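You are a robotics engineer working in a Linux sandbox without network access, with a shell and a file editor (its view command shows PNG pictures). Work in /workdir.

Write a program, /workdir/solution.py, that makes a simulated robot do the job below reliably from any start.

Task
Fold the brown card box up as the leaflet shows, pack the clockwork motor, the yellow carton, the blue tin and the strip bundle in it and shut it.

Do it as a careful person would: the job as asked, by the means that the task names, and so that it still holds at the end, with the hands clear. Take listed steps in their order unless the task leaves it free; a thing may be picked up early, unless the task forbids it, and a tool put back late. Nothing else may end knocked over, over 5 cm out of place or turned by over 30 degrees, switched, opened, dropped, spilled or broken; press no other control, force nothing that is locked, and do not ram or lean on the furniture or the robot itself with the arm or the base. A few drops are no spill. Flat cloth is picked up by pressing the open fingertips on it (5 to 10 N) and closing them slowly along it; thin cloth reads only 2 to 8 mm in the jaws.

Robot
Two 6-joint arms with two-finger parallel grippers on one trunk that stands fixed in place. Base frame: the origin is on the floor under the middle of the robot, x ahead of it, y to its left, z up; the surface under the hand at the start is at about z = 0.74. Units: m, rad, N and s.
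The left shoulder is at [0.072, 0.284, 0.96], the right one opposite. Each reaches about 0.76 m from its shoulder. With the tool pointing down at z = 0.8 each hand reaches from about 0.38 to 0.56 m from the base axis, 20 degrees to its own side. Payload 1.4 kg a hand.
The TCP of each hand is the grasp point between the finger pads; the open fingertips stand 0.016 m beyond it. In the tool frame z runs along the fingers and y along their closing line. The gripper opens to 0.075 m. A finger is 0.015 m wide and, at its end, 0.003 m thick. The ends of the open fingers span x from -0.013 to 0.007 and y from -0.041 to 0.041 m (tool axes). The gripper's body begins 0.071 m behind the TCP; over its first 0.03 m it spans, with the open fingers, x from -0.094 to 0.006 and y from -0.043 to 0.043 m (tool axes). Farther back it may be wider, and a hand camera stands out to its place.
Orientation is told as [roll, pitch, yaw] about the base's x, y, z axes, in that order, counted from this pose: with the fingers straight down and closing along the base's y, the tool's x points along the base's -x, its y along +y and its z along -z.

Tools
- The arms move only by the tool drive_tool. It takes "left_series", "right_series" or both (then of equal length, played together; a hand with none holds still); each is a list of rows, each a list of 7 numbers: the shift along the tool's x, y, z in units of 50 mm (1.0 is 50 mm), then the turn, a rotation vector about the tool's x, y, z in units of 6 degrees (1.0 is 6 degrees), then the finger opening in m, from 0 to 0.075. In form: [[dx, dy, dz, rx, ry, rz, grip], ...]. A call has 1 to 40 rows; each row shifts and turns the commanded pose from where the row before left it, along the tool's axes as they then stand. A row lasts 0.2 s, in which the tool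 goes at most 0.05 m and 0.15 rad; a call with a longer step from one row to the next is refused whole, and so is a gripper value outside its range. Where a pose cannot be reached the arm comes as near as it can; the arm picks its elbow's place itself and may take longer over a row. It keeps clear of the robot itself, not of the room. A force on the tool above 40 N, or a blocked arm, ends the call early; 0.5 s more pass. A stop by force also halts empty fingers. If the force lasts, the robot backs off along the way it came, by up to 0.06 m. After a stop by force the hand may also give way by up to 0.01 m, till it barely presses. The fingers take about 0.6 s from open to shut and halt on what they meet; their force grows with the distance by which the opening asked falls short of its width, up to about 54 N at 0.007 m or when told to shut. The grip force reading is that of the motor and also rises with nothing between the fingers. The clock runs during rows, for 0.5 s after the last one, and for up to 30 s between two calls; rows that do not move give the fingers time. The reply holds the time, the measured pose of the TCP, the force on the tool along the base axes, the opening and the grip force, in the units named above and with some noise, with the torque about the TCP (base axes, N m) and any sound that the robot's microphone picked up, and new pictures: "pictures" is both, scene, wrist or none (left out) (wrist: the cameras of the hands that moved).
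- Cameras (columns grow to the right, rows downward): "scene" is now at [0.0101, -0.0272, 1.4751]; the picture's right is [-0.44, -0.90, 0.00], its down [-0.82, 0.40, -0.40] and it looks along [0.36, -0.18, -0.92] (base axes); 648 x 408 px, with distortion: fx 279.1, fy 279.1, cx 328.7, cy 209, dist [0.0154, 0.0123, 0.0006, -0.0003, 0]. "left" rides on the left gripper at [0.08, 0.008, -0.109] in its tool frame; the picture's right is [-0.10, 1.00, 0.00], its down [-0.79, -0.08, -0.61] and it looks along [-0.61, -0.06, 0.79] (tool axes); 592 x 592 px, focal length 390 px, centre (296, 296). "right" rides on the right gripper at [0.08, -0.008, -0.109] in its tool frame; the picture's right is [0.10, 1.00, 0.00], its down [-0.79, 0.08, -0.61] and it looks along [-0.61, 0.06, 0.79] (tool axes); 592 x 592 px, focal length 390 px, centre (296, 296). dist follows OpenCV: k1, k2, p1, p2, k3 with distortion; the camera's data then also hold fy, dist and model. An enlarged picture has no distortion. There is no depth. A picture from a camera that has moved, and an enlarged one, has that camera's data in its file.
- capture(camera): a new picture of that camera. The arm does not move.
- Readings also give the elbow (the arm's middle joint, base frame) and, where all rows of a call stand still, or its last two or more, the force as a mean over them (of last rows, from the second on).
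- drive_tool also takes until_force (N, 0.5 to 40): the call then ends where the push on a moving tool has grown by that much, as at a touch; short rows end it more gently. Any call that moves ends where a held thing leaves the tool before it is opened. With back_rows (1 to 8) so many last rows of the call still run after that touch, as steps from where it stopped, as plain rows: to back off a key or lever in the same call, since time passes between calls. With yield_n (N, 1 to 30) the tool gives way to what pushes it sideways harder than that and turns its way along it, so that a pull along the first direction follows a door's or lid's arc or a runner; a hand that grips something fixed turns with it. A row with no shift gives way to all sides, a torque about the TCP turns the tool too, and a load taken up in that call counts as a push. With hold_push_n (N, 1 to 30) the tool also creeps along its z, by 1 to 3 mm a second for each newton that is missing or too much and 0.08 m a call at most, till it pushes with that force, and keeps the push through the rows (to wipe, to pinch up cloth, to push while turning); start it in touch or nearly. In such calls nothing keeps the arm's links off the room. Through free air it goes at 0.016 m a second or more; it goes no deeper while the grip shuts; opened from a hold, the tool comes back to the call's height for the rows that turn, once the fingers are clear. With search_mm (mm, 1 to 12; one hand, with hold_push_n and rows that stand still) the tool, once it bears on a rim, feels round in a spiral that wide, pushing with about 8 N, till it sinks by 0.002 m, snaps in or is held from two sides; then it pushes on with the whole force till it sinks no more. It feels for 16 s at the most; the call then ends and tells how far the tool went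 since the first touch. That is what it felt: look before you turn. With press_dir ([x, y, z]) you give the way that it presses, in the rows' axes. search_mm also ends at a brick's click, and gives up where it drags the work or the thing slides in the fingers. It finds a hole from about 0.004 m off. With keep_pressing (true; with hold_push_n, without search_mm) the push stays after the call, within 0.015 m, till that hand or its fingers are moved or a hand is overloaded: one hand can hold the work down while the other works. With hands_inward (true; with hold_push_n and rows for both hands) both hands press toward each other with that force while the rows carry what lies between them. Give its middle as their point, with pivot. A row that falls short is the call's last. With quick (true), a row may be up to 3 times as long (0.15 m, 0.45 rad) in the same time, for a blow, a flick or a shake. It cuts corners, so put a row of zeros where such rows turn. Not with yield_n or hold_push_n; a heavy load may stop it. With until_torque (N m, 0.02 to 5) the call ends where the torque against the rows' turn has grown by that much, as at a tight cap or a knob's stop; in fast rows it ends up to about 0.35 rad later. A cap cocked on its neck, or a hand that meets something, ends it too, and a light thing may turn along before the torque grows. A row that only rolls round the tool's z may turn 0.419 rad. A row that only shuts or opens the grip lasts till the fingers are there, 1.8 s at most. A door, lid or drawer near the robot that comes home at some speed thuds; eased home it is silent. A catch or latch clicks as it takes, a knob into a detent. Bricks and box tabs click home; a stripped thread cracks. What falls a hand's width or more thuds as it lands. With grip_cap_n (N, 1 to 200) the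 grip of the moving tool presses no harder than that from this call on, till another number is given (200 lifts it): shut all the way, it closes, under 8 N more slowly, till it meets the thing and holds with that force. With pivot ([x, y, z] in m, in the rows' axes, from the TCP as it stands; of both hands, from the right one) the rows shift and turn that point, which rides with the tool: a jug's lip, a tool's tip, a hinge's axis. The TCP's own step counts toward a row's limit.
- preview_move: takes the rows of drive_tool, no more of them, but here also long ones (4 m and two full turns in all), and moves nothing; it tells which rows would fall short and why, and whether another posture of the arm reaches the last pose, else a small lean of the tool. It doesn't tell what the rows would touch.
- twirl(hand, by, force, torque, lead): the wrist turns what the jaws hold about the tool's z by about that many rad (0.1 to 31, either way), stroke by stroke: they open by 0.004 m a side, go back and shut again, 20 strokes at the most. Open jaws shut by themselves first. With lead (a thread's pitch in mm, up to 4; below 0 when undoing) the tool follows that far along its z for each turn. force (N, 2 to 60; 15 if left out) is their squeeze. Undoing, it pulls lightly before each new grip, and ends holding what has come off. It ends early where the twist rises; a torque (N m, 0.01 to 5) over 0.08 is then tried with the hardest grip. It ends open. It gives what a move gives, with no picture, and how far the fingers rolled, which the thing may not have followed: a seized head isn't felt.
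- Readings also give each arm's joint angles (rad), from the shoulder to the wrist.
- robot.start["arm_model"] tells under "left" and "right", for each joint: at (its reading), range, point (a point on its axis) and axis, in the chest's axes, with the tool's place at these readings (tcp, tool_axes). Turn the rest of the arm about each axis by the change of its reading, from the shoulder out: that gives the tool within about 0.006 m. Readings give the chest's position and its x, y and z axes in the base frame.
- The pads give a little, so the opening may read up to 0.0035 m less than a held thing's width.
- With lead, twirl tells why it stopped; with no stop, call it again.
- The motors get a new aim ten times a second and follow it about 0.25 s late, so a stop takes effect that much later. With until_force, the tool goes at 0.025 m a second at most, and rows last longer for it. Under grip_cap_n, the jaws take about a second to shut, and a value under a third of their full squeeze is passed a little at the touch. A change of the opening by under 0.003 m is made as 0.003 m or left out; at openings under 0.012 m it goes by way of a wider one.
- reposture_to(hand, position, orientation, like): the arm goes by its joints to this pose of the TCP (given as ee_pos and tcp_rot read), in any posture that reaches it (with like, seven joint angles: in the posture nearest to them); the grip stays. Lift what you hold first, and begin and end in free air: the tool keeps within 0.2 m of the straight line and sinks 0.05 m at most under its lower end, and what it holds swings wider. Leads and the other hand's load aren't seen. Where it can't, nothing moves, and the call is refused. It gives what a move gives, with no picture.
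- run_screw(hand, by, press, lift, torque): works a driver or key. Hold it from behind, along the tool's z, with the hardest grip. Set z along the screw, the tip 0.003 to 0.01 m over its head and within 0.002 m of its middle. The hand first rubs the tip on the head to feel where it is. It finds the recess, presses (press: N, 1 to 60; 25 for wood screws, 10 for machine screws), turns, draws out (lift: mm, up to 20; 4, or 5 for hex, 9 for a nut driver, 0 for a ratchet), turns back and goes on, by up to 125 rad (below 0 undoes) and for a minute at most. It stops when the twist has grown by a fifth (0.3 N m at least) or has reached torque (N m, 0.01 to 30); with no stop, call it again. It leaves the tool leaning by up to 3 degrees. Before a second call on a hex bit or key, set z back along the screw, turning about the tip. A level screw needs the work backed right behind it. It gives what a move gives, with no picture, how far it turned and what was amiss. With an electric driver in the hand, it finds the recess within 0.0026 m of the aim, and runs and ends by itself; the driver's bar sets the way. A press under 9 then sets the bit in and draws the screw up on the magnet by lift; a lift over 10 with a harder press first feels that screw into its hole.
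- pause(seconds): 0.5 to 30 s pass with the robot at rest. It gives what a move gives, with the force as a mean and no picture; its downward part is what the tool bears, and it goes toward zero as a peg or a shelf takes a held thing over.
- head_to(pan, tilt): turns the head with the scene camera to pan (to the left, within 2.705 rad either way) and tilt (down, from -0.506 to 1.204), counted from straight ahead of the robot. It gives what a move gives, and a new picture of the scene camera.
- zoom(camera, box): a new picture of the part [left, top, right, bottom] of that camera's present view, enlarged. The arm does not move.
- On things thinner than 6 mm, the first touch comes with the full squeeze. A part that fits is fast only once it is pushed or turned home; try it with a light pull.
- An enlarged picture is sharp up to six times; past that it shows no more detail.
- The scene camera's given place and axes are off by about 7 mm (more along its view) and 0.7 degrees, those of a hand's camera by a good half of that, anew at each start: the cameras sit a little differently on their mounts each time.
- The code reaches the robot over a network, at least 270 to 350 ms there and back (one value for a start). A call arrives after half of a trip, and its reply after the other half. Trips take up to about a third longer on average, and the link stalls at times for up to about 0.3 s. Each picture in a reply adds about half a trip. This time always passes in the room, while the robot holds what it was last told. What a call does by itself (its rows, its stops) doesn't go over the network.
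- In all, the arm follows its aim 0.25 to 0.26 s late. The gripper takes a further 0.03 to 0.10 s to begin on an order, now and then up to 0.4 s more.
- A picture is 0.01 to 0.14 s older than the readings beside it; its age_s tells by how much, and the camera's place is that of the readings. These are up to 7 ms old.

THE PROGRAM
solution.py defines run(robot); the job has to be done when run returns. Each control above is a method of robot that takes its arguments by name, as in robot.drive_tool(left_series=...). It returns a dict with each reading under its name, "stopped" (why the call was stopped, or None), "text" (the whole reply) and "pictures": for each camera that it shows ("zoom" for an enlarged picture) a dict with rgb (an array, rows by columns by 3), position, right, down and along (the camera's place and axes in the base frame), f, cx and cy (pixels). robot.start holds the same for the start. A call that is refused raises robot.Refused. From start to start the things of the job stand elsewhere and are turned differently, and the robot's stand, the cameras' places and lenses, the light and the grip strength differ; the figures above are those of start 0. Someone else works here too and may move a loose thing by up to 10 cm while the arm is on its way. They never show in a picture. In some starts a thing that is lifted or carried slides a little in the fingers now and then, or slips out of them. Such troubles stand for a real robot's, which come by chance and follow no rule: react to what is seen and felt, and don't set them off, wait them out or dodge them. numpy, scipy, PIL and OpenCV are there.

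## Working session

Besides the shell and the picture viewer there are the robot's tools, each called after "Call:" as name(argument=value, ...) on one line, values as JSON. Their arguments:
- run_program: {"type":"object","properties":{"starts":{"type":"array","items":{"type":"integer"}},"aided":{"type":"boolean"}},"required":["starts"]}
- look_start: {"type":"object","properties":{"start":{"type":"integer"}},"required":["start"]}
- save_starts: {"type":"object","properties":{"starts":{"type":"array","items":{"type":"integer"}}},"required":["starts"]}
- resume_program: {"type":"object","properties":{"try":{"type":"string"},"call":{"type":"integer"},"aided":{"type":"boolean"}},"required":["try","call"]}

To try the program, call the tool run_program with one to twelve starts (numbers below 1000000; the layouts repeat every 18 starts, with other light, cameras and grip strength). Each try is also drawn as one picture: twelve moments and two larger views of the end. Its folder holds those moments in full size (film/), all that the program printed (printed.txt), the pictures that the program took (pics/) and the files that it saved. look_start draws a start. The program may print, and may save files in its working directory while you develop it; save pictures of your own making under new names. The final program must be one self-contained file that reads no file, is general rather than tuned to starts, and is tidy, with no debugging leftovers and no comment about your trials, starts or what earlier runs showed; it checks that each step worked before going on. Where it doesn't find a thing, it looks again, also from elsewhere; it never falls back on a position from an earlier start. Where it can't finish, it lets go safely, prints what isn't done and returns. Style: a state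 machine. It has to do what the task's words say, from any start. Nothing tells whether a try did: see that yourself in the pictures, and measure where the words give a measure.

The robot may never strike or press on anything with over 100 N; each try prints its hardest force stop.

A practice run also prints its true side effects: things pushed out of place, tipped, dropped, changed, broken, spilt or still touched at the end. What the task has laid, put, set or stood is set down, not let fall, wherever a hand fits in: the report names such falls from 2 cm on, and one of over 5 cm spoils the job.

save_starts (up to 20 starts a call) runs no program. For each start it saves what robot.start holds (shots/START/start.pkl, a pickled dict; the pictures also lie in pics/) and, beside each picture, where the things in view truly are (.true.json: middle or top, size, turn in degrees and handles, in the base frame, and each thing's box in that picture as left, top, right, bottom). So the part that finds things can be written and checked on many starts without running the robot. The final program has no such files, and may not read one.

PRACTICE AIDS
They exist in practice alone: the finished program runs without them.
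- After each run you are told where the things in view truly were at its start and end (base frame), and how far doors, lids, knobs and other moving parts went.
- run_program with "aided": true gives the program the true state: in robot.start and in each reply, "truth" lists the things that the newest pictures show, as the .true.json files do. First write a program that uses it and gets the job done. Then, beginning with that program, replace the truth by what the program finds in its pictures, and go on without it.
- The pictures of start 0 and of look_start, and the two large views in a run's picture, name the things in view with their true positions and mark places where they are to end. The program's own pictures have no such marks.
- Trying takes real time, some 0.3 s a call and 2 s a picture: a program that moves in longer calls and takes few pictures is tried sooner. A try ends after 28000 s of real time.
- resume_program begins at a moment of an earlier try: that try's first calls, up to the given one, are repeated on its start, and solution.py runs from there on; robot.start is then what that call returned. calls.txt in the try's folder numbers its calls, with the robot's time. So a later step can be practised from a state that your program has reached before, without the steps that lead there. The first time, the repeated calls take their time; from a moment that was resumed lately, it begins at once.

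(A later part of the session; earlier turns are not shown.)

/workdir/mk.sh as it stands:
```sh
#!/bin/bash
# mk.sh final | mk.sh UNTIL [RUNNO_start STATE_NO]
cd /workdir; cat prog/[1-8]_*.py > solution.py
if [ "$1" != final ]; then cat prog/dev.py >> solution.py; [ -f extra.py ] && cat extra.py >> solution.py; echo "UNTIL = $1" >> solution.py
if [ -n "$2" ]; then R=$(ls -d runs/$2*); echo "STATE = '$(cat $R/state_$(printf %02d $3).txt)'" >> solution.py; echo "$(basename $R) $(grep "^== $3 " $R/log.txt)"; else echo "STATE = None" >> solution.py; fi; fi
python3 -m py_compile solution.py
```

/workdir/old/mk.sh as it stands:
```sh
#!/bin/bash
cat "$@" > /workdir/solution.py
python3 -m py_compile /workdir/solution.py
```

```bash
cd /workdir && cat prog/8_run.py prog/dev.py prog/4_fit.py; ./mk.sh 99
```

```text
# ---------------------------------------------------------------- the state machine

State = namedtuple('State', 'reached act then')
MOST_TRIES = 5
SIDE_RANGE, EAR_RANGE, LID_RANGES = (60, 98), (-30, 120), {'back': (0, 92), 'lid': (-6, 92)}


def folded_to(crease, least, *groups):
    """A check that a crease stands at this angle or more. It asks a little less after each completed try."""
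    return lambda rig, tries: look(rig, *groups)[crease] >= least - 4 * max(tries - 1, 0)


def done_once(rig, tries):
    if rig.box is not None:
        look(rig)
    return tries > 0


def front_is_locked(rig, tries):
    angles = look(rig, {'front': (0, 92), 'top': (0, 95)}, {'inner': (-5, 105)})
    return tries > 0 and angles['front'] > 80 and angles['top'] + angles['inner'] > 150


def is_packed(name, rig, tries):
    look(rig, LID_RANGES)
    return in_tray(rig, find_thing(rig, name))


def is_shut(rig, tries):
    angles = look(rig, LID_RANGES)
    return angles['back'] > 82 and angles['back'] + angles['lid'] > 174


def make_states():
    sides = ({'near': (0, 98)}, {'far': (0, 98)})
    steps = [('survey', done_once, survey),
             ('raise the near side', folded_to('near', 45, *sides), raise_near_side)]
    steps += [(f'crease the {side} side', folded_to(side, 79, *sides), partial(crease_side, side=side)) for side in ('far', 'near')]
    for side in ('near', 'far'):
        ear = side + ' front ear'
        steps += [('fold the ' + ear, folded_to(ear, 72, {side: SIDE_RANGE, ear: EAR_RANGE}), partial(fold_front_ear, side=side))]
    steps += [(f'right the {side} side', done_once, partial(right_side, side=side)) for side in ('far', 'near')]
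    steps += [('raise the front wall', folded_to('front', 30, {'front': (0, 92), 'top': (0, 60)}), raise_front_wall),
              ('lock the front wall', front_is_locked, lock_front_wall)]
    for side in ('near', 'far'):
        ear = side + ' back ear'
        steps += [('fold the ' + ear, folded_to(ear, 74, {ear: EAR_RANGE}), partial(fold_back_ear, side=side))]
    steps += [('raise the back wall', folded_to('lid', 14, LID_RANGES), raise_back_wall),
              ('turn the tray', done_once, turn_tray)]
    for side in ('near', 'far'):
        wing = side + ' wing'
        steps += [('fold the ' + wing, folded_to(wing, 70, LID_RANGES, {wing: (-10, 110)}), partial(fold_wing, side=side))]
    steps += [('fold the flap', folded_to('flap', 55, LID_RANGES, {'flap': (-20, 110)}), fold_flap)]
    steps += [('pack the ' + name, partial(is_packed, name), partial(pack, name=name)) for name in SIZES]
    steps += [('shut the lid', is_shut, shut_lid)]
    following = [step[0] for step in steps[1:]] + [None]
    return {name: State(reached, act, then) for (name, reached, act), then in zip(steps, following)}


STATES = make_states()


def work(rig, name):
    """Each state looks whether its aim is reached: if so the next one follows, if not it acts and looks again."""
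    begun, completed = Counter(), Counter()
    while name is not None:
        state = STATES[name]
        try:
            if state.reached(rig, completed[name]):
                name = state.then
            elif begun[name] >= MOST_TRIES:
                break
            else:
                state.act(rig)
                begun[name] += 1
                completed[name] += 1
        except (Failed, rig.robot.Refused) as trouble:
            print(f'{name}: {trouble}')
            let_go(rig)
            begun[name] += 1
            if begun[name] > MOST_TRIES:
                break
    if name is None:
        print('The box is folded, packed and shut.')
    else:
        names = list(STATES)
        print('Not done: ' + ', '.join(names[names.index(name):]) + '.')


def run(robot):
    work(Rig(robot), 'survey')


# ================================================================ dev hooks
import pickle, time, zlib, base64, sys, traceback, os
_log = open('log.txt', 'w', buffering=1)
np.set_printoptions(precision=1, suppress=True, linewidth=200)
def log(*a): print(*a, file=_log)
NAMES = {'left side': 'far', 'right side': 'near', 'left front ear': 'far front ear', 'right front ear': 'near front ear', 'front wall': 'front', 'wall top': 'top', 'inner wall': 'inner',
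         'left back ear': 'far back ear', 'right back ear': 'near back ear', 'back wall': 'back', 'lid': 'lid', 'left lid wing': 'far wing', 'right lid wing': 'near wing', 'lid flap': 'flap'}
SHORT = {'far': 'FS', 'near': 'NS', 'far front ear': 'FFE', 'near front ear': 'NFE', 'front': 'FW', 'top': 'WT', 'inner': 'IW', 'far back ear': 'FBE', 'near back ear': 'NBE', 'back': 'BW', 'lid': 'LID', 'far wing': 'FWG', 'near wing': 'NWG', 'flap': 'FL'}
f0 = lambda v: ' '.join('%.0f' % x for x in v)
class Counted:
    def __init__(s, robot, n=0): s._r, s.n, s.start, s.Refused = robot, n, robot.start, robot.Refused; s.truth = robot.start.get('truth', []); s.t = 0
    def __getattr__(s, name):
        def f(**k):
            s.n += 1; r = getattr(s._r, name)(**k)
            s.truth = r.get('truth', s.truth); s.t = r.get('t', s.t)
            return r
        return f
def truth(rig):
    T = {t['name']: t for t in rig.robot.truth}
    if 'brown card box' not in T: return None
    b = T['brown card box']; pose = np.array([*b['centre'][:2], b['yaw'] % 360])
    B = Box(*pose); g = getattr(rig, 'gauge', None)
    if g is not None:
        a, c = g; B = Box(*(c[:2] + turn(Z, c[2] - a[2])[:2, :2] @ (pose[:2] - a[:2])), pose[2] + c[2] - a[2])
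    B.seen = {v: T['brown card box ' + k]['now'] for k, v in NAMES.items() if 'brown card box ' + k in T}; B.tilt = b['tilt']; B.raw = pose
    return B
def tline(rig, only=None):
    T = truth(rig)
    if T is None or rig.box is None: return ''
    last = rig.__dict__.setdefault('last', {}); out = []
    for k in SHORT:
        if k in T.seen and (abs(T.seen[k] - last.get(k, 0)) > 1.5 if only is None else k in only): out.append('%s%.0f' % (SHORT[k], T.seen[k])); last[k] = T.seen[k]
    return '| %s %.0f%s %s' % (f0(rig.box.local(T.origin)[:2]), (T.pose[2] - rig.box.pose[2] + 180) % 360 - 180, '/%.0f' % T.tilt if T.tilt else '', ' '.join(out))
_move = Rig.move
def move(self, tracks, *a, **k):
    who = sys._getframe(1).f_code.co_name
    try: _move(self, tracks, *a, **k)
    finally:
        B = self.box or AHEAD; out = []
        for h in tracks:
            A = self.arms[h]
            out.append('%s[%s]e[%s]F[%s]%s' % (h[0], f0(B.local(A.p)), f0((A.p - A.goal.p) @ B.R * 1000), f0(A.force @ B.R), 'o%.1f' % (A.opening * 1000) if A.opening > 0.0005 else ''))
        log('    ~' if who == 'travel' else '    .', self.robot.n, *out, tline(self))
        for A in self.arms.values():
            if np.linalg.norm(A.force + self.reply.get(A.hand + '_ft_force', -A.force)) > 14: log('  !ODD', A.hand, A.force, self.reply[A.hand + '_ft_force'])
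        for line in self.reply['text'].split('\n'):
            if line.strip() and not line.startswith(('t:', 'left_', 'right_', 'chest', 'head pan', 'left joints allow', 'right joints allow', 'stops so far', 'truth')): log('  #', line[:170])
Rig.move = move
_choose = choose
def choose(room_of, *ranges, **k):
    t = time.process_time(); r = _choose(room_of, *ranges, **k); m = room_of(*r); who = sys._getframe(1).f_code.co_name
    if m < 0.004 or who not in ('travel', 'looking_at'): log('  ' + ('!' if m < 0.002 else ' ') + 'choose', who, r, '%.0f' % (m * 1000), '%.1fs' % (time.process_time() - t))
    return r
_look = look
def look(rig, *groups):
    t = time.process_time(); a = _look(rig, *groups); names = [n for g in groups for n in g]
    log('  look', rig.robot.n, np.round(rig.box.pose * [1000, 1000, 1]), ' '.join('%s%.0f' % (SHORT[n], a[n]) for n in names), 'm%.0f' % (100 * MIS[0]), tline(rig, names))
    return a
MIS = [0]; _misfit = Sight.misfit
def misfit(self, box): MIS[0] = _misfit(self, box); return MIS[0]
Sight.misfit = misfit
_cu = check_unmoved
def check_unmoved(rig):
    try: _cu(rig)
    finally:
        if MIS[0] > 0.05: log('  !unmoved m%.0f' % (100 * MIS[0]))
_cal = calibrate
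def calibrate(rig, box, shots):
    B = _cal(rig, box, shots); rig.gauge = None; T = truth(rig)
    if T: rig.gauge = (T.raw, B.pose)
    if len(shots) > 1: log('  cal', ''.join((s[0] or 'h')[0] for s in shots), T and (B.pose - T.raw) * [1000, 1000, 1], [(np.degrees(a.offset).round(1), (a.mount[:3] * 1000).round(1)) for a in rig.arms.values()])
    return B
_td = Rig.touch_down
def touch_down(self, hand, goal):
    _td(self, hand, goal); log('    bias', hand, round(self.arms[hand].bias[2] * 1000, 1))
Rig.touch_down = touch_down
_pp = plan_packing
def plan_packing(rig, hand, name, thing):
    t = time.process_time(); hold, place = _pp(rig, hand, name, thing)
    av = np.vstack([raised_card(rig.box), thing_points({o: p for o, p in rig.things.items() if o != name})])
    m = [room(rig, hand, [g, above(g, .08)], avoid=av) * 1000 for g in (grasp_of(name, thing, *hold).but(grip=OPEN), grasp_of(name, place, *hold, CARD))]
    T = {t['name']: t for t in rig.robot.truth}.get(name)
    log('  ' + ('!' if min(m) < 2 else ' ') + 'pack', hand, np.round(thing.pose * [1000, 1000, 1]), T and (T['centre'], T['yaw']), hold, f0(rig.box.local(place.origin)[:2]), round(place.pose[2] - rig.box.pose[2]), 'room', f0(m), '%.1fs' % (time.process_time() - t))
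    return hold, place
def plain(v):
    if isinstance(v, Box): return ('Box', v.pose, v.angles)
    if isinstance(v, dict): return {k: plain(x) for k, x in v.items()}
    return v
def unplain(v):
    if isinstance(v, tuple) and len(v) == 3 and isinstance(v[0], str) and v[0] == 'Box': return Box(*v[1], v[2])
    if isinstance(v, dict): return {k: unplain(x) for k, x in v.items()}
    return v
def save(rig, name):
    d = plain({k: v for k, v in rig.__dict__.items() if k not in ('robot', 'reply', 'arms', 'scene')})
    arms = {h: dict(a.__dict__, goal=a.goal.__dict__) for h, a in rig.arms.items()}
    open('state_%02d.txt' % list(STATES).index(name), 'w').write(base64.b64encode(zlib.compress(pickle.dumps((rig.robot.n, name, d, dict(rig.scene.__dict__, rgb=None), arms)))).decode())
def load(robot, text):
    n, name, d, sc, arms = pickle.loads(zlib.decompress(base64.b64decode(text)))
    rig = object.__new__(Rig); rig.__dict__.update(unplain(d), robot=Counted(robot, n), reply=robot.start, arms={}, scene=object.__new__(View)); rig.scene.__dict__.update(sc)
    for h, a in arms.items():
        rig.arms[h] = object.__new__(Arm); rig.arms[h].__dict__.update(a, goal=Goal(**a['goal']))
    return rig, name
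class Stop(Exception): pass
SEEN = set()
def hooked(i, name, st):
    def reached(rig, tries):
        if name not in SEEN:
            SEEN.add(name); save(rig, name); log('== %d %s call %d t%.0f' % (i, name, rig.robot.n, rig.robot.t))
            if i == 1: log('  room: edge %.3f wall %.2f leaflet' % (rig.edge, rig.wall), rig.leaflet.pose.round(3).tolist(), {k.split()[1]: np.round(v.pose * [1000, 1000, 1]).tolist() for k, v in rig.things.items()})
            if i >= UNTIL: raise Stop()
        return st.reached(rig, tries)
    def act(rig):
        try: st.act(rig)
        except Exception as e: log('  !FAIL', name, str(e)[:200]); raise
    return State(reached, act, st.then)
STATES.update({n: hooked(i, n, s) for i, (n, s) in enumerate(STATES.items())})
def run(robot):
    try: work(*(load(robot, STATE) if STATE else (Rig(Counted(robot)), 'survey'))); log('== end')
    except Stop: pass
    except Exception: log('  !EXC', *[l for l in traceback.format_exc().split('\n') if l.strip(' ^~')][-7:])
# ---------------------------------------------------------------- measuring the box

SLABS = {name: np.array([(x, y, z) for x, y in panel[3] if y > -199 for z in (0, CARD)]) for name, panel in PANELS.items()}
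FLUTES = {name: (np.c_[points, np.full(len(points), CARD / 2)][abs(normals[:, 0]) > 0.5], normals[abs(normals[:, 0]) > 0.5] @ np.eye(2, 3))
          for name, (points, normals) in EDGES.items()}


def shape_of(angles):
    """The panels' corners, and points and normals of the cut edges that show their flutes, in the box's axes (m)."""
    box = Box(0, 0, 0, angles)
    corners, points, normals = [], [], []
    for name in PANELS:
        R, shift = box.frame(name)
        corners.append(SLABS[name] @ R.T / 1000 + shift)
        points.append(FLUTES[name][0] @ R.T / 1000 + shift)
        normals.append(FLUTES[name][1] @ R.T)
    return np.vstack(corners), np.cumsum([len(c) for c in corners])[:-1], np.vstack(points), np.vstack(normals)


class Sight:
    """What one picture says about the box: where card is, where it is not, and where cut edges are."""

    def __init__(self, view, hidden, leaflet):
        self.view = view
        self.scale = view.focal[0] / np.linalg.norm(view.position - [0.4, 0, TABLE]) / 1000
        rgb = cv2.GaussianBlur(view.rgb, (0, 0), 0.7)
        closed = cv2.morphologyEx(rgb, cv2.MORPH_CLOSE, np.ones((int(2.5 * self.scale) * 2 + 3,) * 2, np.uint8))
        near_card = is_card(closed)
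        dark = (1 - rgb.sum(-1) / (closed.sum(-1) + 1)) * near_card
        table = is_table(rgb)
        self.fill = np.where(is_card(rgb) | (dark > 0.3) & ~table, 1.0, np.where(table, -1.0, np.where(hidden, 0.0, -0.4))).astype(np.float32)
        paper = silhouette(view, leaflet.on('base', [(z / 4, y, z) for y in (-195, 195) for z in (4, 330)]), 0, table.shape) > 0
        self.fill[paper] = np.minimum(self.fill[paper], 0)
        self.cut = cv2.GaussianBlur((np.clip(dark - 0.1, 0, 0.4) * ~paper).astype(np.float32), (0, 0), 1.6 * self.scale)

    def covered(self, shape, pose):
        pixels = self.view.project(shape[0] @ turn(Z, pose[2]).T + [*pose[:2], 0])
        mask = np.zeros(self.fill.shape, np.uint8)
        for corners in np.split(np.clip(np.round((pixels - 0.5) * 16), -1e5, 1e5).astype(np.int32), shape[1]):
            cv2.fillConvexPoly(mask, cv2.convexHull(corners), 1, shift=4)
        return mask

    def score(self, shape, pose):
        """How well a box of this shape at this pose explains the picture, in square mm."""
        R = turn(Z, pose[2])
        points = shape[2] @ R.T + [*pose[:2], 0]
        towards = self.view.position - points
        facing = np.clip(3 * (towards * (shape[3] @ R.T)).sum(1) / np.linalg.norm(towards, axis=1), 0, 1)
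        at = (self.view.project(points) - 0.5).astype(np.float32)[None]
        edges = cv2.remap(self.cut, at[..., 0], at[..., 1], cv2.INTER_LINEAR)[0] @ facing
        return float(np.vdot(self.fill, self.covered(shape, pose).astype(np.float32))) / self.scale ** 2 + 80 * edges

    def misfit(self, box):
        """The share of the box's outline that lies on table, or that has card just outside it."""
        mask = self.covered(shape_of(box.angles), box.pose)
        near, far = (np.ones((int(k * self.scale) * 2 + 1,) * 2, np.uint8) for k in (4, 10))
        inner, outer = cv2.erode(mask, near) > cv2.erode(mask, far), cv2.dilate(mask, far) > cv2.dilate(mask, near)
        return ((self.fill[inner] == -1).sum() + (self.fill[outer] == 1).sum()) / (np.abs(self.fill[inner]) == 1).sum().clip(1)

    def search(self, box, reach=0.12, spin=32):
        """The best pose on a wide grid round the one given."""
        shape, steps = shape_of(box.angles), np.arange(-reach, reach + 0.001, 0.015)
        poses = [box.pose + (dx, dy, da) for dx in steps for dy in steps for da in range(-spin, spin + 1, 8)]
        return Box(*max(poses, key=lambda pose: self.score(shape, pose)), box.angles)

    def fit(self, box, groups):
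        """Settles the box's pose and some of its angles. A group gives the ranges of creases that are tried together."""
        names = [name for group in groups for name in group]
        low, high = np.array([(-9, 9), (-9, 9), (-999, 999)] + [span for group in groups for span in group.values()]).T
        first = np.r_[box.pose, [box.angles[name] for name in names]]
        units = np.r_[0.001, 0.001, 0.3, np.ones(len(names))]
        known = {}

        def as_box(values):
            return Box(*values[:3], box.angles | dict(zip(names, values[3:])))

        def merit(values):
            key = tuple(values[3:])
            if key not in known:
                known[key] = shape_of(as_box(values).angles)
            return self.score(known[key], values[:3]) - 0.5 * np.abs((values - first) / units).sum()

        def climb(values, axes, steps):
            best = merit(values)
            for step in steps:
                while True:
                    start = values
                    for way in np.diag(units * step)[axes]:
                        for other in np.clip([values + way, values - way], low, high):
                            if (score := merit(other)) > best:
                                best, values = score, other
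                    if values is start:
                        break
                    while (score := merit(other := np.clip(2 * values - start, low, high))) > best:
                        best, start, values = score, values, other
            return values

        def scan(values, group):
            axes = [3 + names.index(name) for name in group]
            grid = np.stack(np.meshgrid(*[np.arange(low[k], high[k] + 1, 2 * len(axes)) for k in axes]), -1).reshape(-1, len(axes))
            tries = np.tile(values, (len(grid) + 1, 1))
            tries[1:, axes] = grid
            return max(tries, key=merit)

        values = climb(first, slice(None), (4,))
        for steps in ((4, 2), (2, 1, 0.5)):
            for group in groups:
                values = scan(values, group)
            values = climb(values, slice(None), steps)
        return as_box(values)
```

Call:
run_program(starts=[5], aided=true)

```text
start 5: the program ran to its end; ended at 1373 s after 547 calls; force stops 0; side effects: none; picture: runs/065_start5/film.png
truly, at the start (base frame, m): brown card box middle [0.406, -0.016, 0.741], turned -170.0 degrees; brown card box inside top [0.406, -0.018, 0.743], turned -170.0 degrees; yellow carton middle [0.293, 0.322, 0.751], turned 83.0 degrees; blue tin middle [0.36, 0.245, 0.751], turned 101.0 degrees; strip bundle middle [0.418, -0.434, 0.748], turned 124.0 degrees; brown card box right back ear middle [0.307, -0.143, 0.741], turned to 0.0 degrees (shut 90.0, open 0.0); brown card box right front ear middle [0.27, 0.069, 0.741], turned to -0.0 degrees (shut 90.0, open 0.0); brown card box right lid wing middle [0.336, -0.248, 0.741], turned to 0.0 degrees (shut 90.0, open 0.0); brown card box right side middle [0.288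, -0.037, 0.741], turned to 0.0 degrees (shut 90.0, open 0.0); brown card box back wall middle [0.425, -0.124, 0.741], turned to -0.0 degrees (shut 90.0, open 0.0); brown card box wall top middle [0.382, 0.122, 0.741], turned to -0.0 degrees (shut 90.0, open 0.0); brown card box inner wall middle [0.377, 0.152, 0.741], turned to -0.0 degrees (shut 90.0, open 0.0); brown card box front wall middle [0.387, 0.091, 0.741], turned to -0.0 degrees (shut 90.0, open 0.0); brown card box lid middle [0.442, -0.226, 0.741], turned to 0.0 degrees (shut 90.0, open 0.0); brown card box lid flap middle [0.459, -0.324, 0.741], turned to 0.0 degrees (shut 90.0, open 0.0); brown card box left back ear middle [0.542, -0.102, 0.741], turned to 0.0 degrees (shut 90.0, open 0.0)
truly, at the end (base frame, m): blue tin middle [0.419, 0.14, 0.754], turned -66.0 degrees; brown card box wall top middle [0.46, 0.168, 0.797], turned to 87.5 degrees (shut 90.0, open 0.0); brown card box front wall middle [0.461, 0.171, 0.769], turned to 89.5 degrees (shut 90.0, open 0.0); brown card box inner wall middle [0.459, 0.165, 0.77], turned to 91.8 degrees (shut 90.0, open 0.0); brown card box lid flap middle [0.459, 0.161, 0.767], turned to 86.8 degrees (shut 90.0, open 0.0); brown card box right side middle [0.353, 0.112, 0.769], turned to 89.7 degrees (shut 90.0, open 0.0); brown card box right lid wing middle [0.356, 0.108, 0.772], turned to 88.1 degrees (shut 90.0, open 0.0); brown card box lid middle [0.441, 0.086, 0.793], turned to 93.2 degrees (shut 90.0, open 0.0); brown card box right back ear middle [0.364, 0.03, 0.769], turned to 90.6 degrees (shut 90.0, open 0.0)
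truly, parts that move: brown card box right back ear turns from 90 (shut) to 0 (open) degrees: 0 at the start, -56 to 162 on the way, 90.6 at the end; brown card box right front ear turns from 90 (shut) to 0 (open) degrees: -0 at the start, -56.1 to 151.2 on the way, 89.6 at the end; brown card box right lid wing turns from 90 (shut) to 0 (open) degrees: 0 at the start, 0 to 146.9 on the way, 88.1 at the end; brown card box right side turns from 90 (shut) to 0 (open) degrees: 0 at the start, 0 to 154.5 on the way, 89.7 at the end; brown card box back wall turns from 90 (shut) to 0 (open) degrees: -0 at the start, -0.3 to 90.6 on the way, 89.2 at the end; brown card box wall top turns from 90 (shut) to 0 (open) degrees: -0 at the start, -0 to 97.3 on the way, 87.5 at the end; brown card box inner wall turns from 90 (shut) to 0 (open) degrees: -0 at the start, -0.6 to 107.8 on the way, 91.8 at the end; brown card box front wall turns from 90 (shut) to 0 (open) degrees: -0 at the start, -0 to 90.5 on the way, 89.5 at the end
pack the blue tin: the jaws did not get the blue tin
The box is folded, packed and shut.
```

View /workdir/runs/065_start5/film.png

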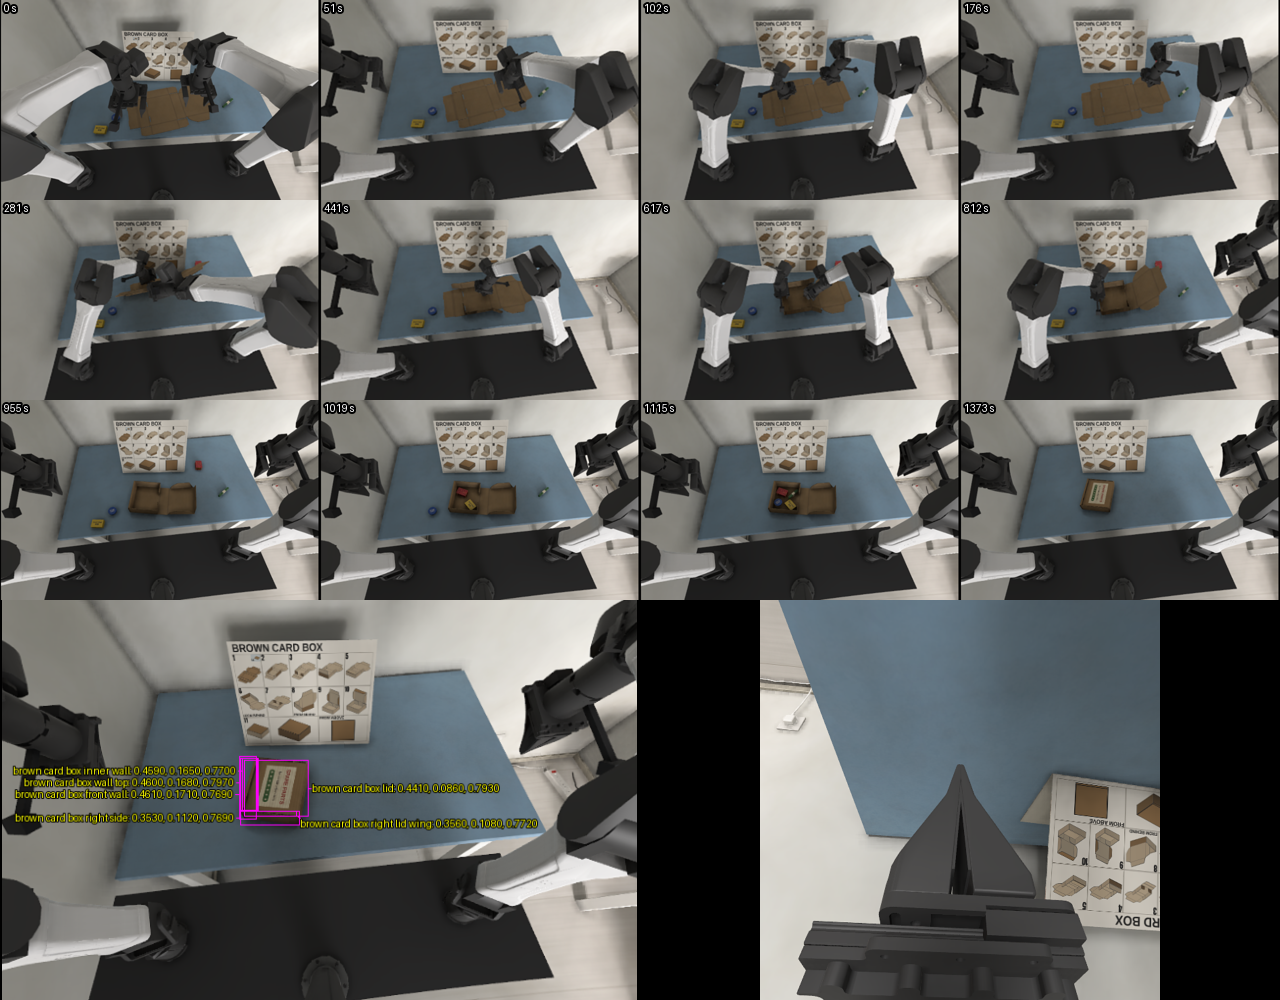

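```bash
cd /workdir && grep -vE '^    [.~]' runs/065_start5/log.txt | cut -c1-200
```

```text
== 0 survey call 0 t0
  cal hllllllrrrrrr [ 5.   1.7 -0.3] [(array([ 0.2, -0.8, -0.5, -1.2,  0.1, -4.7]), array([-1.9, -0.4,  5.2])), (array([-1.1, -0.8, -0.5, -0.7, -2.6, -0.5]), array([-2.1, -0.2,  0.7]))]
  look 32 [411. -14. 190.]  m0 | 1 0 0 
== 1 raise the near side call 32 t58
  room: edge 0.238 wall 0.53 leaflet [0.63, 0.005, -6.0] {'motor': [650.0, -328.0, 165.0], 'carton': [294.0, 322.0, 80.0], 'tin': [366.0, 247.0, 24.0], 'bundle': [418.0, -429.0, 125.0]}
  look 33 [411. -14. 190.] NS6 FS0 m0 | 0 0 -0 
   choose slide [25, 0, 90] 65 0.0s
   choose slide [25, 0, 90] 65 0.0s
  look 43 [417.  -2. 186.]  m0 | 0 1 -1 
   choose slide [25, 0, 90] 65 0.0s
   choose slide [25, 0, 90] 65 0.0s
  look 53 [418.  -1. 186.]  m0 | -0 1 -0 
   choose slide [25, 0, 90] 65 0.0s
   choose slide [25, 0, 90] 65 0.0s
  look 63 [418.   0. 185.]  m0 | -1 1 -1 
   choose slide [25, 0, 90] 65 0.0s
   choose slide [25, 0, 90] 65 0.0s
  look 73 [418.   1. 185.]  m0 | -1 1 -1 
   choose slide [25, 0, 90] 65 0.0s
   choose slide [25, 0, 90] 65 0.0s
  look 83 [418.   1. 185.]  m0 | -1 1 -1 
   choose slide [25, 0, 90] 65 0.0s
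   choose slide [25, 0, 90] 65 0.0s
  look 93 [418.   1. 185.]  m0 | -1 1 -1 
   choose arrange [35] 6 0.1s
   choose arrange [-20, 25, 10, 90] 22 0.0s
    bias right 3.5
   choose raise_near_side [35] 43 0.0s
  look 113 [423. -10. 184.] NS68 FS18 m0 | 1 1 -0 
== 2 crease the far side call 113 t301
  look 114 [423. -10. 184.] NS68 FS18 m0 | 1 1 -0 
   choose arrange [-25, 30, 5, 90] 28 0.0s
   choose arrange [-15, 60, 40, 0, 90] 21 0.1s
  look 128 [423. -10. 185.] NS68 FS87 m0 | -0 0 -1 
== 3 crease the near side call 128 t346
  look 129 [423. -10. 185.] NS68 FS87 m0 | -0 0 -1 
   choose arrange [-25, 30, 15, 90] 44 0.0s
   choose arrange [-15, 45, 30, 0, 90] 22 0.0s
  look 143 [423. -10. 185.] NS88 FS86 m1 | -0 0 -1 
== 4 fold the near front ear call 143 t388
  look 144 [423. -10. 184.] NS88 NFE-28 m1 | -0 1 -1 NFE-28
   choose arrange [45, 10, 90] 17 0.0s
   choose arrange [-15, 45, 30, 0, 90] 51 0.0s
  look 157 [423. -10. 184.] NS80 NFE88 m1 | -0 1 -1 NFE87
== 5 fold the far front ear call 157 t429
  look 158 [423. -10. 184.] FS86 FFE-12 m1 | -0 1 -1 FFE-11
   choose arrange [45, 10, 30] 34 0.0s
   choose arrange [-15, 45, 30, 0, 90] 51 0.0s
  look 171 [424. -10. 184.] FS80 FFE85 m1 | 1 0 -1 FFE84
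== 6 right the far side call 171 t467
  look 172 [424. -10. 184.]  m1 | 1 0 -1 
   choose arrange [-25, 30, 15, 90] 79 0.0s
   choose arrange [-15, 60, 40, 0, 90] 30 0.1s
  look 185 [423. -10. 184.]  m1 | 0 0 0 
== 7 right the near side call 185 t503
  look 186 [423. -10. 184.]  m1 | 0 0 0 
   choose arrange [-25, 30, 15, 90] 55 0.0s
   choose arrange [-15, 45, 30, 0, 90] 37 0.0s
  look 199 [424. -10. 184.]  m1 | 1 0 0 
== 8 raise the front wall call 199 t537
  look 200 [424. -10. 184.] FW0 WT0 m1 | 1 0 0 FW-0 WT0
   choose arrange [15] 12 0.0s
   choose arrange [-15, 45, 48, 0, 50] 21 0.1s
    bias left 1.0
  look 218 [424.  -8. 184.] FW44 WT12 m1 | 1 1 -0 FW44 WT10
== 9 lock the front wall call 218 t585
  look 219 [424.  -8. 184.] FW44 WT12 IW0 m1 | 1 1 -0 FW44 WT10 IW1
   choose arrange [15, 90] 46 0.0s
   choose arrange [-15, 45, 48, 0, 130] 21 0.1s
  # heard: click, click
  look 246 [424.  -8. 184.] FW92 WT92 IW97 m1 | 0 0 -0 FW90 WT89 IW90
== 10 fold the near back ear call 246 t647
  look 247 [424.  -8. 184.] NBE-27 m0 | -0 1 -0 NBE-28
   choose arrange [40, 45, 10, 90] 26 0.0s
   choose arrange [15] 64 0.0s
  look 254 [424.  -6. 184.]  m0 | -0 1 -0 
  look 266 [426.  -5. 185.] NBE92 m0 | -0 2 -0 NBE94
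== 11 fold the far back ear call 266 t696
  look 267 [426.  -5. 185.] FBE-8 m0 | 0 1 -1 
   choose arrange [40, 45, 10, 90] 19 0.0s
   choose arrange [15] 44 0.0s
  look 274 [426.  -1. 185.]  m0 | 1 1 -1 
  look 286 [424.  -0. 185.] FBE92 m0 | 0 1 0 
== 12 raise the back wall call 286 t744
  look 287 [425.  -0. 185.] BW0 LID-0 m0 | 1 1 0 LID0
   choose arrange [15] 37 0.1s
   choose arrange [15] 73 0.0s
  look 294 [425.   4. 185.]  m0 | 1 1 0 
    bias right 0.6
  look 308 [425.   2. 184.] BW23 LID26 m0 | 1 0 0 LID30
== 13 turn the tray call 308 t801
  look 309 [424.   2. 184.]  m0 | 0 0 -0 
   choose turn_tray [0.43, 0.035, 170] 33 0.4s
   choose turn_tray [15] 98 0.0s
  look 318 [426.  37. 170.]  m0 | -0 -1 0 
  look 319 [426.  37. 170.]  m0 | -0 -1 0 
== 14 fold the near wing call 319 t820
  look 320 [427.  39. 170.] BW22 LID26 NWG2 m0 | 1 1 -0 LID30 NWG0
   choose arrange [8, 30, 55] 27 0.1s
   choose arrange [15] 92 0.0s
  look 327 [428.  44. 170.]  m0 | 0 -0 -0 
  look 337 [427.  44. 169.] BW22 LID26 NWG86 m0 | 0 2 -1 LID30 NWG85
== 15 fold the far wing call 337 t865
  look 338 [428.  44. 169.] BW22 LID26 FWG-2 m0 | 1 2 -1 LID30 FWG1
   choose arrange [8, 0, 70] 19 0.1s
   choose arrange [15] 93 0.0s
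  look 345 [428.  48. 169.]  m0 | 1 1 -1 
  look 355 [426.  48. 168.] BW28 LID18 FWG92 m0 | -0 1 0 LID30 FWG86
== 16 fold the flap call 355 t912
  look 356 [426.  48. 168.] BW28 LID18 FL0 m0 | -0 1 0 LID30 FL-6
   choose arrange [-15] 55 0.0s
   choose arrange [15] 67 0.0s
  look 363 [427.  51. 168.]  m0 | -0 -0 1 
  look 372 [427.  51. 168.] BW14 LID2 FL76 m0 | -0 -0 1 LID10 FL77
== 17 pack the clockwork motor call 372 t952
  look 373 [427.  51. 168.] BW14 LID2 m0 | -0 -0 1 LID10
   pack right [ 650. -325.  172.] ([0.646, -0.328, 0.751], 173.0) (180, -32, 0) -39 -28 75 room 49 17 0.2s
  look 387 [427.  51. 168.] BW14 LID2 m0 | -0 -0 1 LID10
== 18 pack the yellow carton call 389 t983
  look 390 [427.  51. 168.] BW14 LID2 m0 | -0 -0 1 LID10
   pack left [298. 325.  82.] ([0.293, 0.322, 0.751], 83.0) (0, 0, 0) 41 35 225 room 45 14 0.4s
  look 404 [428.  51. 168.] BW14 LID2 m0 | 0 0 1 LID10
== 19 pack the blue tin call 406 t1015
  look 407 [427.  51. 168.] BW14 LID2 m0 | -0 0 1 LID10
   pack left [368. 249.  62.] ([0.36, 0.245, 0.751], 101.0) (0, 0, 0) 33 -30 90 room 67 14 0.9s
  !FAIL pack the blue tin the jaws did not get the blue tin
  look 418 [427.  52. 168.] BW13 LID2 m0 | -1 1 1 LID10
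   pack left [443. 303.  61.] ([0.435, 0.3, 0.751], 98.0) (0, 0, 0) 33 -29 90 room 85 14 0.9s
  look 432 [427.  52. 168.] BW13 LID1 m0 | -1 1 1 LID10
== 20 pack the strip bundle call 434 t1076
  look 435 [427.  52. 168.] BW13 LID1 m0 | -1 1 1 LID10
   pack right [ 421. -429.  125.] ([0.418, -0.434, 0.748], 124.0) (180, 0, 0) -36 42 150 room 82 12 0.1s
  look 449 [427.  52. 168.] BW13 LID1 m0 | -1 1 1 LID10
== 21 shut the lid call 451 t1114
  look 452 [427.  52. 168.] BW13 LID1 m0 | -1 1 1 LID10
   choose arrange [12, 0] 33 0.0s
   choose arrange [12] 33 0.0s
  look 471 [434.  67. 169.] BW49 LID41 m0 | 1 2 -1 LID42
   choose arrange [12, 0] 33 0.0s
   choose arrange [12] 34 0.0s
  look 490 [440.  76. 168.] BW52 LID38 m0 | 0 2 -1 LID42
   choose arrange [12, 0] 33 0.0s
   choose arrange [12] 34 0.0s
  look 509 [446.  83. 168.] BW48 LID43 m0 | 1 2 -1 LID42
   choose arrange [12, 0] 33 0.0s
   choose arrange [12] 34 0.0s
  look 528 [446.  83. 168.] BW52 LID42 m0 | -0 1 -0 LID45
   choose arrange [12, 0] 33 0.0s
   choose arrange [12] 34 0.0s
  look 547 [448.  95. 167.] BW90 LID88 m0 | -0 1 -0 LID93
== end
```

```bash
cd /workdir && L=runs/065_start5/log.txt; sed -n '/^== 1 /,/^== 2 /p' $L | grep -vE '^    ~' | cut -c1-170 | head -20; echo ...;  sed -n '/^== 1 /,/^== 2 /p' $L | cut -c1-170 | tail -26; sed -n '/^== 19 /,/^== 20 /p' $L | cut -c1-170 ; sed -n '/^== 21 /,$p' $L | cut -c1-170 | head -42;  tail -20 $L | cut -c1-170; ls runs/065_start5/pics | wc -l; ls -la --time-style=full-iso runs/065_start5 | head -30
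```

```text
== 1 raise the near side call 32 t58
  room: edge 0.238 wall 0.53 leaflet [0.63, 0.005, -6.0] {'motor': [650.0, -328.0, 165.0], 'carton': [294.0, 322.0, 80.0], 'tin': [366.0, 247.0, 24.0], 'bundle': [418.0, 
  look 33 [411. -14. 190.] NS6 FS0 m0 | 0 0 -0 
   choose slide [25, 0, 90] 65 0.0s
   choose slide [25, 0, 90] 65 0.0s
    . 35 l[0 -39 29]e[0 1 4]F[-0 1 -2] | 0 0 -0 
    . 37 r[-1 197 28]e[-1 1 2]F[-0 -0 -1] | 0 0 -0 
    . 39 l[-8 -63 8]e[12 -1 3]F[-4 -3 -10] r[13 183 7]e[-8 12 2]F[3 -4 -9] | -8 -10 -4 
    . 40 l[-6 -62 95]e[2 1 -3]F[-0 -1 1] r[14 183 93]e[2 0 -4]F[0 0 2] | -8 -10 -4 
  look 43 [417.  -2. 186.]  m0 | 0 1 -1 
   choose slide [25, 0, 90] 65 0.0s
   choose slide [25, 0, 90] 65 0.0s
    . 45 l[-0 -42 28]e[-0 -2 3]F[-0 1 -1] | 0 1 -1 
    . 47 r[-1 195 29]e[-1 -1 4]F[-0 -0 -2] | 0 1 -1 
    . 49 l[6 -52 8]e[15 -0 3]F[-3 -2 -11] r[10 195 7]e[-8 12 2]F[3 -4 -9] | -1 -0 -1 
    . 50 l[8 -52 97]e[2 -0 -1]F[-0 -0 0] r[11 196 95]e[1 0 -2]F[-0 -0 1] | -1 -0 -1 
  look 53 [418.  -1. 186.]  m0 | -0 1 -0 
   choose slide [25, 0, 90] 65 0.0s
   choose slide [25, 0, 90] 65 0.0s
    . 55 l[-1 -42 27]e[-1 -2 2]F[0 1 -1] | -0 1 -0 
...
    ~ 92 r[96 448 288]e[0 0 -2]F[-0 -0 1] | 1 9 4 
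  look 93 [418.   1. 185.]  m0 | -1 1 -1 
   choose arrange [35] 6 0.1s
   choose arrange [-20, 25, 10, 90] 22 0.0s
    ~ 94 l[-121 -20 94]e[-1 -5 -1]F[0 0 0] | -1 1 -1 
    . 95 l[-121 -19 20]e[-1 -3 0]F[0 0 -0] | -1 1 -1 
    . 97 l[-121 -19 9]e[-2 -4 4]F[0 1 -16] | -1 1 -1 
    . 98 l[-121 -18 9]e[-1 -2 4]F[2 0 -16] | -1 1 -1 
    ~ 99 r[135 18 87]e[-1 2 1]F[-0 -1 -1]o40.2 | -1 1 -1 
    . 100 r[136 17 17]e[-0 1 1]F[-0 -1 -2]o40.2 | -1 1 -1 
    . 101 r[138 19 9]e[2 3 9]F[-4 -6 -16]o40.2 | -1 1 -1 
    bias right 3.5
    . 102 r[127 19 4]e[2 3 1]F[-7 -2 -4]o40.8 | -1 1 -1 
    . 103 r[85 27 135]e[3 11 -11]F[-9 -0 -3]o41.1 | -18 4 1/32 FS31 NS8 BW9
    . 104 r[133 18 39]e[1 2 0]F[-1 -1 -2]o60.3 | -3 4 1/1 FS1 NS1 BW-0
    . 105 r[114 16 12]e[-0 0 4]F[-6 -2 -5]o60.6 | -3 4 1/1 
    . 106 r[12 12 186]e[9 -4 -3]F[-3 0 0]o60.3 | -38 2 -1/52 FS50 NS5 FFE2 FW2 BW14
    . 107 r[35 12 169]e[7 -4 -2]F[-3 -0 -0]o2.1 | -38 2 -1/52 
   choose raise_near_side [35] 43 0.0s
    . 108 l[-122 -86 72]e[-3 -1 -3]F[1 -0 1] r[52 15 153]e[-7 -1 8]F[1 -1 -1]o2.1 | -37 4 1/39 FS26 NS14 BW6
    ~ 109 l[53 -367 289]e[-1 -1 -1]F[0 0 1] | -37 4 1/39 LID4
    . 110 r[70 18 23]e[-5 2 2]F[1 -1 -3]o2.1 | -4 9 -1 NS126 BW-0
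    . 111 r[108 18 80]e[2 2 -3]F[0 1 1]o30.0 | -3 12 -2 NS67 FW0 LID0
    ~ 112 r[129 430 288]e[1 -1 -2]F[0 -0 1]o30.0 | -3 12 -2 
  look 113 [423. -10. 184.] NS68 FS18 m0 | 1 1 -0 
== 2 crease the far side call 113 t301
== 19 pack the blue tin call 406 t1015
  look 407 [427.  51. 168.] BW14 LID2 m0 | -0 0 1 LID10
   pack left [368. 249.  62.] ([0.36, 0.245, 0.751], 101.0) (0, 0, 0) 33 -30 90 room 67 14 0.9s
    ~ 410 l[101 -182 74]e[0 -4 -0]F[0 0 -0]o72.9 | -0 0 1 
    . 412 l[102 -182 4]e[-0 -4 -0]F[0 0 -0]o72.9 | -0 0 1 
    . 413 l[103 -182 1]e[1 -4 -3]F[0 0 1] | -0 0 1 
    . 414 l[105 -181 69]e[3 -3 -5]F[0 -0 2] | -0 0 1 
    . 415 l[105 -182 69]e[3 -4 -5]F[0 0 2] | -0 0 1 
  !FAIL pack the blue tin the jaws did not get the blue tin
    . 416 l[106 -186 145]e[2 -4 -4]F[0 0 2] | -0 0 1 
    ~ 417 l[161 -283 287]e[0 -2 -3]F[0 0 2] | -0 0 1 
  look 418 [427.  52. 168.] BW13 LID2 m0 | -1 1 1 LID10
   pack left [443. 303.  61.] ([0.435, 0.3, 0.751], 98.0) (0, 0, 0) 33 -29 90 room 85 14 0.9s
    ~ 421 l[38 -251 73]e[1 -4 -1]F[0 0 0]o75.0 | -1 1 1 
    . 423 l[38 -251 4]e[-2 -5 0]F[0 1 -0]o75.0 | -1 1 1 
    . 424 l[38 -251 3]e[-1 -5 -1]F[0 0 0]o47.4 | -1 1 1 
    . 425 l[41 -250 67]e[2 -3 -7]F[0 0 2]o47.4 | -1 1 1 
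    ~ 426 l[33 -38 91]e[-0 -5 -1]F[0 0 1]o47.4 | -1 1 1 
    . 427 l[33 -36 17]e[-0 -4 -2]F[0 0 1]o47.4 | -1 1 1 
    . 428 l[33 -36 8]e[-0 -4 3]F[-0 0 -2]o47.4 | -1 1 1 
    . 429 l[32 -36 7]e[-1 -3 0]F[0 0 0]o57.3 | -1 1 1 
    . 430 l[33 -37 92]e[-0 -5 -5]F[0 1 2]o57.3 | -1 1 1 
    ~ 431 l[158 -286 288]e[-0 -4 -2]F[0 1 1]o57.3 | -1 1 1 
  look 432 [427.  52. 168.] BW13 LID1 m0 | -1 1 1 LID10
== 20 pack the strip bundle call 434 t1076
== 21 shut the lid call 451 t1114
  look 452 [427.  52. 168.] BW13 LID1 m0 | -1 1 1 LID10
   choose arrange [12, 0] 33 0.0s
   choose arrange [12] 33 0.0s
    ~ 453 l[-2 -109 91]e[3 -7 -0]F[-1 2 -1] | -1 1 1 
    . 454 l[-5 -108 14]e[-0 -6 1]F[-0 2 -1] | -1 1 1 
    . 456 l[-5 -93 2]e[-0 -7 1]F[-0 2 -13] | -1 1 1 
    ~ 457 r[-4 339 120]e[1 4 -1]F[-0 -2 -1] | -1 1 1 
    . 458 r[-5 324 8]e[-0 4 -1]F[-0 -2 -1] | -1 1 1 
    . 459 r[2 52 117]e[2 3 -2]F[0 -1 -1] | -0 -0 1 BW74 LID53
    . 460 r[3 26 109]e[3 6 -7]F[0 -2 -1] | -0 -0 1 BW89 LID51 NWG87
    . 461 r[3 12 92]e[3 13 -12]F[1 -2 -1] | -0 -0 1 BW90 LID65 FWG88
    . 462 l[-6 -95 101]e[-1 -5 -3]F[-0 1 -0] | -0 -0 1 
    . 463 l[-5 -69 90]e[-0 -3 1]F[-0 2 -1] | -0 -0 1 FL97
    . 464 l[-7 -70 81]e[-2 -3 4]F[-0 3 -1] r[4 7 83]e[4 15 -7]F[0 -3 -4] | -0 -0 1 LID72
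    . 465 l[-5 -72 72]e[-0 -0 3]F[-0 2 -1] r[4 7 83]e[4 18 5]F[-1 -5 -8] | -0 -0 1 
    . 466 l[-5 -173 126]e[0 -3 -5]F[0 -0 1] r[3 7 84]e[3 20 24]F[-2 -7 -17] | -0 -0 1 
    . 467 r[3 -8 143]e[3 5 -7]F[0 0 1] | -3 -15 -0 BW80 LID56 FL77
    ~ 468 r[-7 501 288]e[-0 0 -2]F[0 -0 1] | -3 -15 -0 FWG86 NWG86
    ~ 469 l[157 -284 289]e[-1 -2 -1]F[0 0 1] | -3 -15 -0 LID42
  look 471 [434.  67. 169.] BW49 LID41 m0 | 1 2 -1 LID42
   choose arrange [12, 0] 33 0.0s
   choose arrange [12] 34 0.0s
    ~ 472 l[-4 -107 90]e[1 -5 -1]F[-1 1 -1] | 1 2 -1 
    . 473 l[-7 -109 13]e[-2 -7 -0]F[-0 2 -1] | 1 2 -1 BW49
    . 475 l[-7 -94 2]e[-2 -8 1]F[-0 2 -13] | 1 2 -1 
    ~ 476 r[-3 339 120]e[2 4 -1]F[-0 -2 -1] | 1 2 -1 
    . 477 r[-6 325 8]e[-1 5 -1]F[-1 -2 -1] | 1 2 -1 
    . 478 r[3 52 116]e[3 2 -3]F[0 -1 -0] | 1 2 -1 BW78 LID50
    . 479 r[5 25 108]e[5 5 -7]F[0 -1 -1] | 1 2 -1 BW88 LID54 NWG88
    . 480 r[5 8 91]e[5 9 -13]F[0 -1 -1] | 1 2 -1 BW90 LID67 FWG88
    . 481 l[-5 -96 100]e[-0 -6 -4]F[-0 1 0] | 1 2 -1 
    . 482 l[-6 -69 90]e[-1 -3 1]F[-0 2 -1] | 1 2 -1 FL91
    . 483 l[-9 -70 83]e[-4 -3 5]F[-0 3 -2] r[5 5 85]e[5 12 -5]F[-0 -2 -4] | 1 2 -1 LID72
    . 484 l[-7 -74 72]e[-2 -2 3]F[-0 2 -1] r[5 5 85]e[5 16 7]F[-1 -4 -8] | 1 2 -1 
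    . 485 l[-4 -173 127]e[1 -3 -4]F[0 -0 1] r[5 4 86]e[5 17 26]F[-2 -7 -17] | 1 2 -1 FL88
    . 486 r[2 -7 144]e[2 6 -7]F[0 -0 1] | -3 -8 -1 BW81 LID56 FL77
    ~ 487 r[4 519 288]e[-0 1 -2]F[0 -0 1] | -3 -8 -1 FBE90 FWG86 NWG86
    ~ 488 l[157 -272 289]e[-3 -5 -1]F[0 0 1] | -3 -8 -1 LID42
  look 490 [440.  76. 168.] BW52 LID38 m0 | 0 2 -1 LID42
   choose arrange [12, 0] 33 0.0s
   choose arrange [12] 34 0.0s
   choose arrange [12, 0] 33 0.0s
   choose arrange [12] 34 0.0s
    ~ 529 l[-4 -106 89]e[1 -4 -2]F[-0 1 0] | -0 1 -0 
    . 530 l[-6 -107 14]e[-1 -5 1]F[-0 1 -1] | -0 1 -0 BW50
    . 532 l[-5 -94 2]e[-0 -8 1]F[-1 2 -13] | -0 1 -0 
    ~ 533 r[-5 339 120]e[-0 4 -1]F[-0 -2 -1] | -0 1 -0 
    . 534 r[-5 322 9]e[-0 2 0]F[-0 -1 -1] | -0 1 -0 
    . 535 r[4 54 115]e[4 5 -4]F[0 -1 -1] | -0 1 -0 BW73 LID55
    . 536 r[4 24 109]e[4 4 -7]F[0 -1 -1] | -1 -11 -1 FBE92 BW81 LID57 NWG87
    . 537 r[3 5 92]e[3 6 -12]F[1 -0 -0] | -1 -11 -1 BW89 LID65 FWG88
    . 538 l[-6 -97 101]e[-1 -7 -3]F[-0 1 -0] | -1 -11 -1 FL63
    . 539 l[-5 -72 87]e[-0 -6 -2]F[-0 3 -0] | -1 -11 -1 FBE89 BW85 LID70 FL104
    . 540 l[-7 -73 78]e[-2 -6 1]F[-0 3 -1] r[3 -1 83]e[3 7 -8]F[0 -1 -2] | -1 -11 -1 LID77 FL108
    . 541 l[-6 -79 67]e[-1 -7 -2]F[-0 3 -0] r[3 -4 73]e[3 7 -5]F[0 -1 -3] | -1 -11 -1 BW87 LID83 FL100
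    . 542 l[-4 -173 128]e[1 -3 -3]F[0 0 1] r[2 -8 58]e[2 5 -3]F[0 -0 -6] | -1 -11 -1 BW89 LID93 FL87
    . 543 r[2 -9 140]e[2 4 -10]F[1 1 2] | -1 -11 -1 
    ~ 544 r[7 537 286]e[2 2 -4]F[0 -1 2] | -1 -11 -1 
    ~ 545 l[170 -253 291]e[-1 -5 1]F[-0 0 -0] | -1 -11 -1 
  look 547 [448.  95. 167.] BW90 LID88 m0 | -0 1 -0 LID93
== end
258
total 1420
drwxr-xr-x  4 agent agent    4096 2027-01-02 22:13:08.568007768 +0000 .
drwxr-xr-x 71 agent agent    4096 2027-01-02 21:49:31.651948005 +0000 ..
-rw-r--r--  1 agent agent   11876 1970-01-01 00:00:00.000000000 +0000 calls.txt
drwxr-xr-x  2 agent agent    4096 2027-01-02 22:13:08.524007766 +0000 film
-rw-r--r--  1 agent agent 1184886 1970-01-01 00:00:00.000000000 +0000 film.png
-rw-r--r--  1 agent agent   31928 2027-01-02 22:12:44.284006744 +0000 log.txt
drwxr-xr-x  2 agent agent   12288 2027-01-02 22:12:43.521051774 +0000 pics
-rw-r--r--  1 agent agent      89 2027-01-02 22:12:44.284006744 +0000 printed.txt
-rw-r--r--  1 agent agent   98126 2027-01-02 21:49:31.657311316 +0000 solution.py
-rw-r--r--  1 agent agent    1864 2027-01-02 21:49:32.508007954 +0000 state_00.txt
-rw-r--r--  1 agent agent    3116 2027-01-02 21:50:11.494472719 +0000 state_01.txt
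-rw-r--r--  1 agent agent    3140 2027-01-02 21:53:06.838003445 +0000 state_02.txt
-rw-r--r--  1 agent agent    3148 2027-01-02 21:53:48.483958838 +0000 state_03.txt
-rw-r--r--  1 agent agent    3160 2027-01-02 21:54:28.479810650 +0000 state_04.txt
-rw-r--r--  1 agent agent    3176 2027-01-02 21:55:07.363239331 +0000 state_05.txt
-rw-r--r--  1 agent agent    3176 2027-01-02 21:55:43.893573600 +0000 state_06.txt
-rw-r--r--  1 agent agent    3164 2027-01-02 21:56:15.755324629 +0000 state_07.txt
-rw-r--r--  1 agent agent    3168 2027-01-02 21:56:47.215966376 +0000 state_08.txt
-rw-r--r--  1 agent agent    3224 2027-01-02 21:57:41.003186773 +0000 state_09.txt
-rw-r--r--  1 agent agent    3188 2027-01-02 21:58:53.989377977 +0000 state_10.txt
-rw-r--r--  1 agent agent    3228 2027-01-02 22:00:08.596056809 +0000 state_11.txt
-rw-r--r--  1 agent agent    3232 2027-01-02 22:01:18.377453301 +0000 state_12.txt
-rw-r--r--  1 agent agent    3264 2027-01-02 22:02:49.758518642 +0000 state_13.txt
-rw-r--r--  1 agent agent    3256 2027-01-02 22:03:08.811887860 +0000 state_14.txt
-rw-r--r--  1 agent agent    3284 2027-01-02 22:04:14.814254778 +0000 state_15.txt
-rw-r--r--  1 agent agent    3280 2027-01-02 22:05:23.935988171 +0000 state_16.txt
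-rw-r--r--  1 agent agent    3296 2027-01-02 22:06:22.159831903 +0000 state_17.txt
-rw-r--r--  1 agent agent    3296 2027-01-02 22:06:50.113782817 +0000 state_18.txt
-rw-r--r--  1 agent agent    3272 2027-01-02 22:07:18.255992993 +0000 state_19.txt
```

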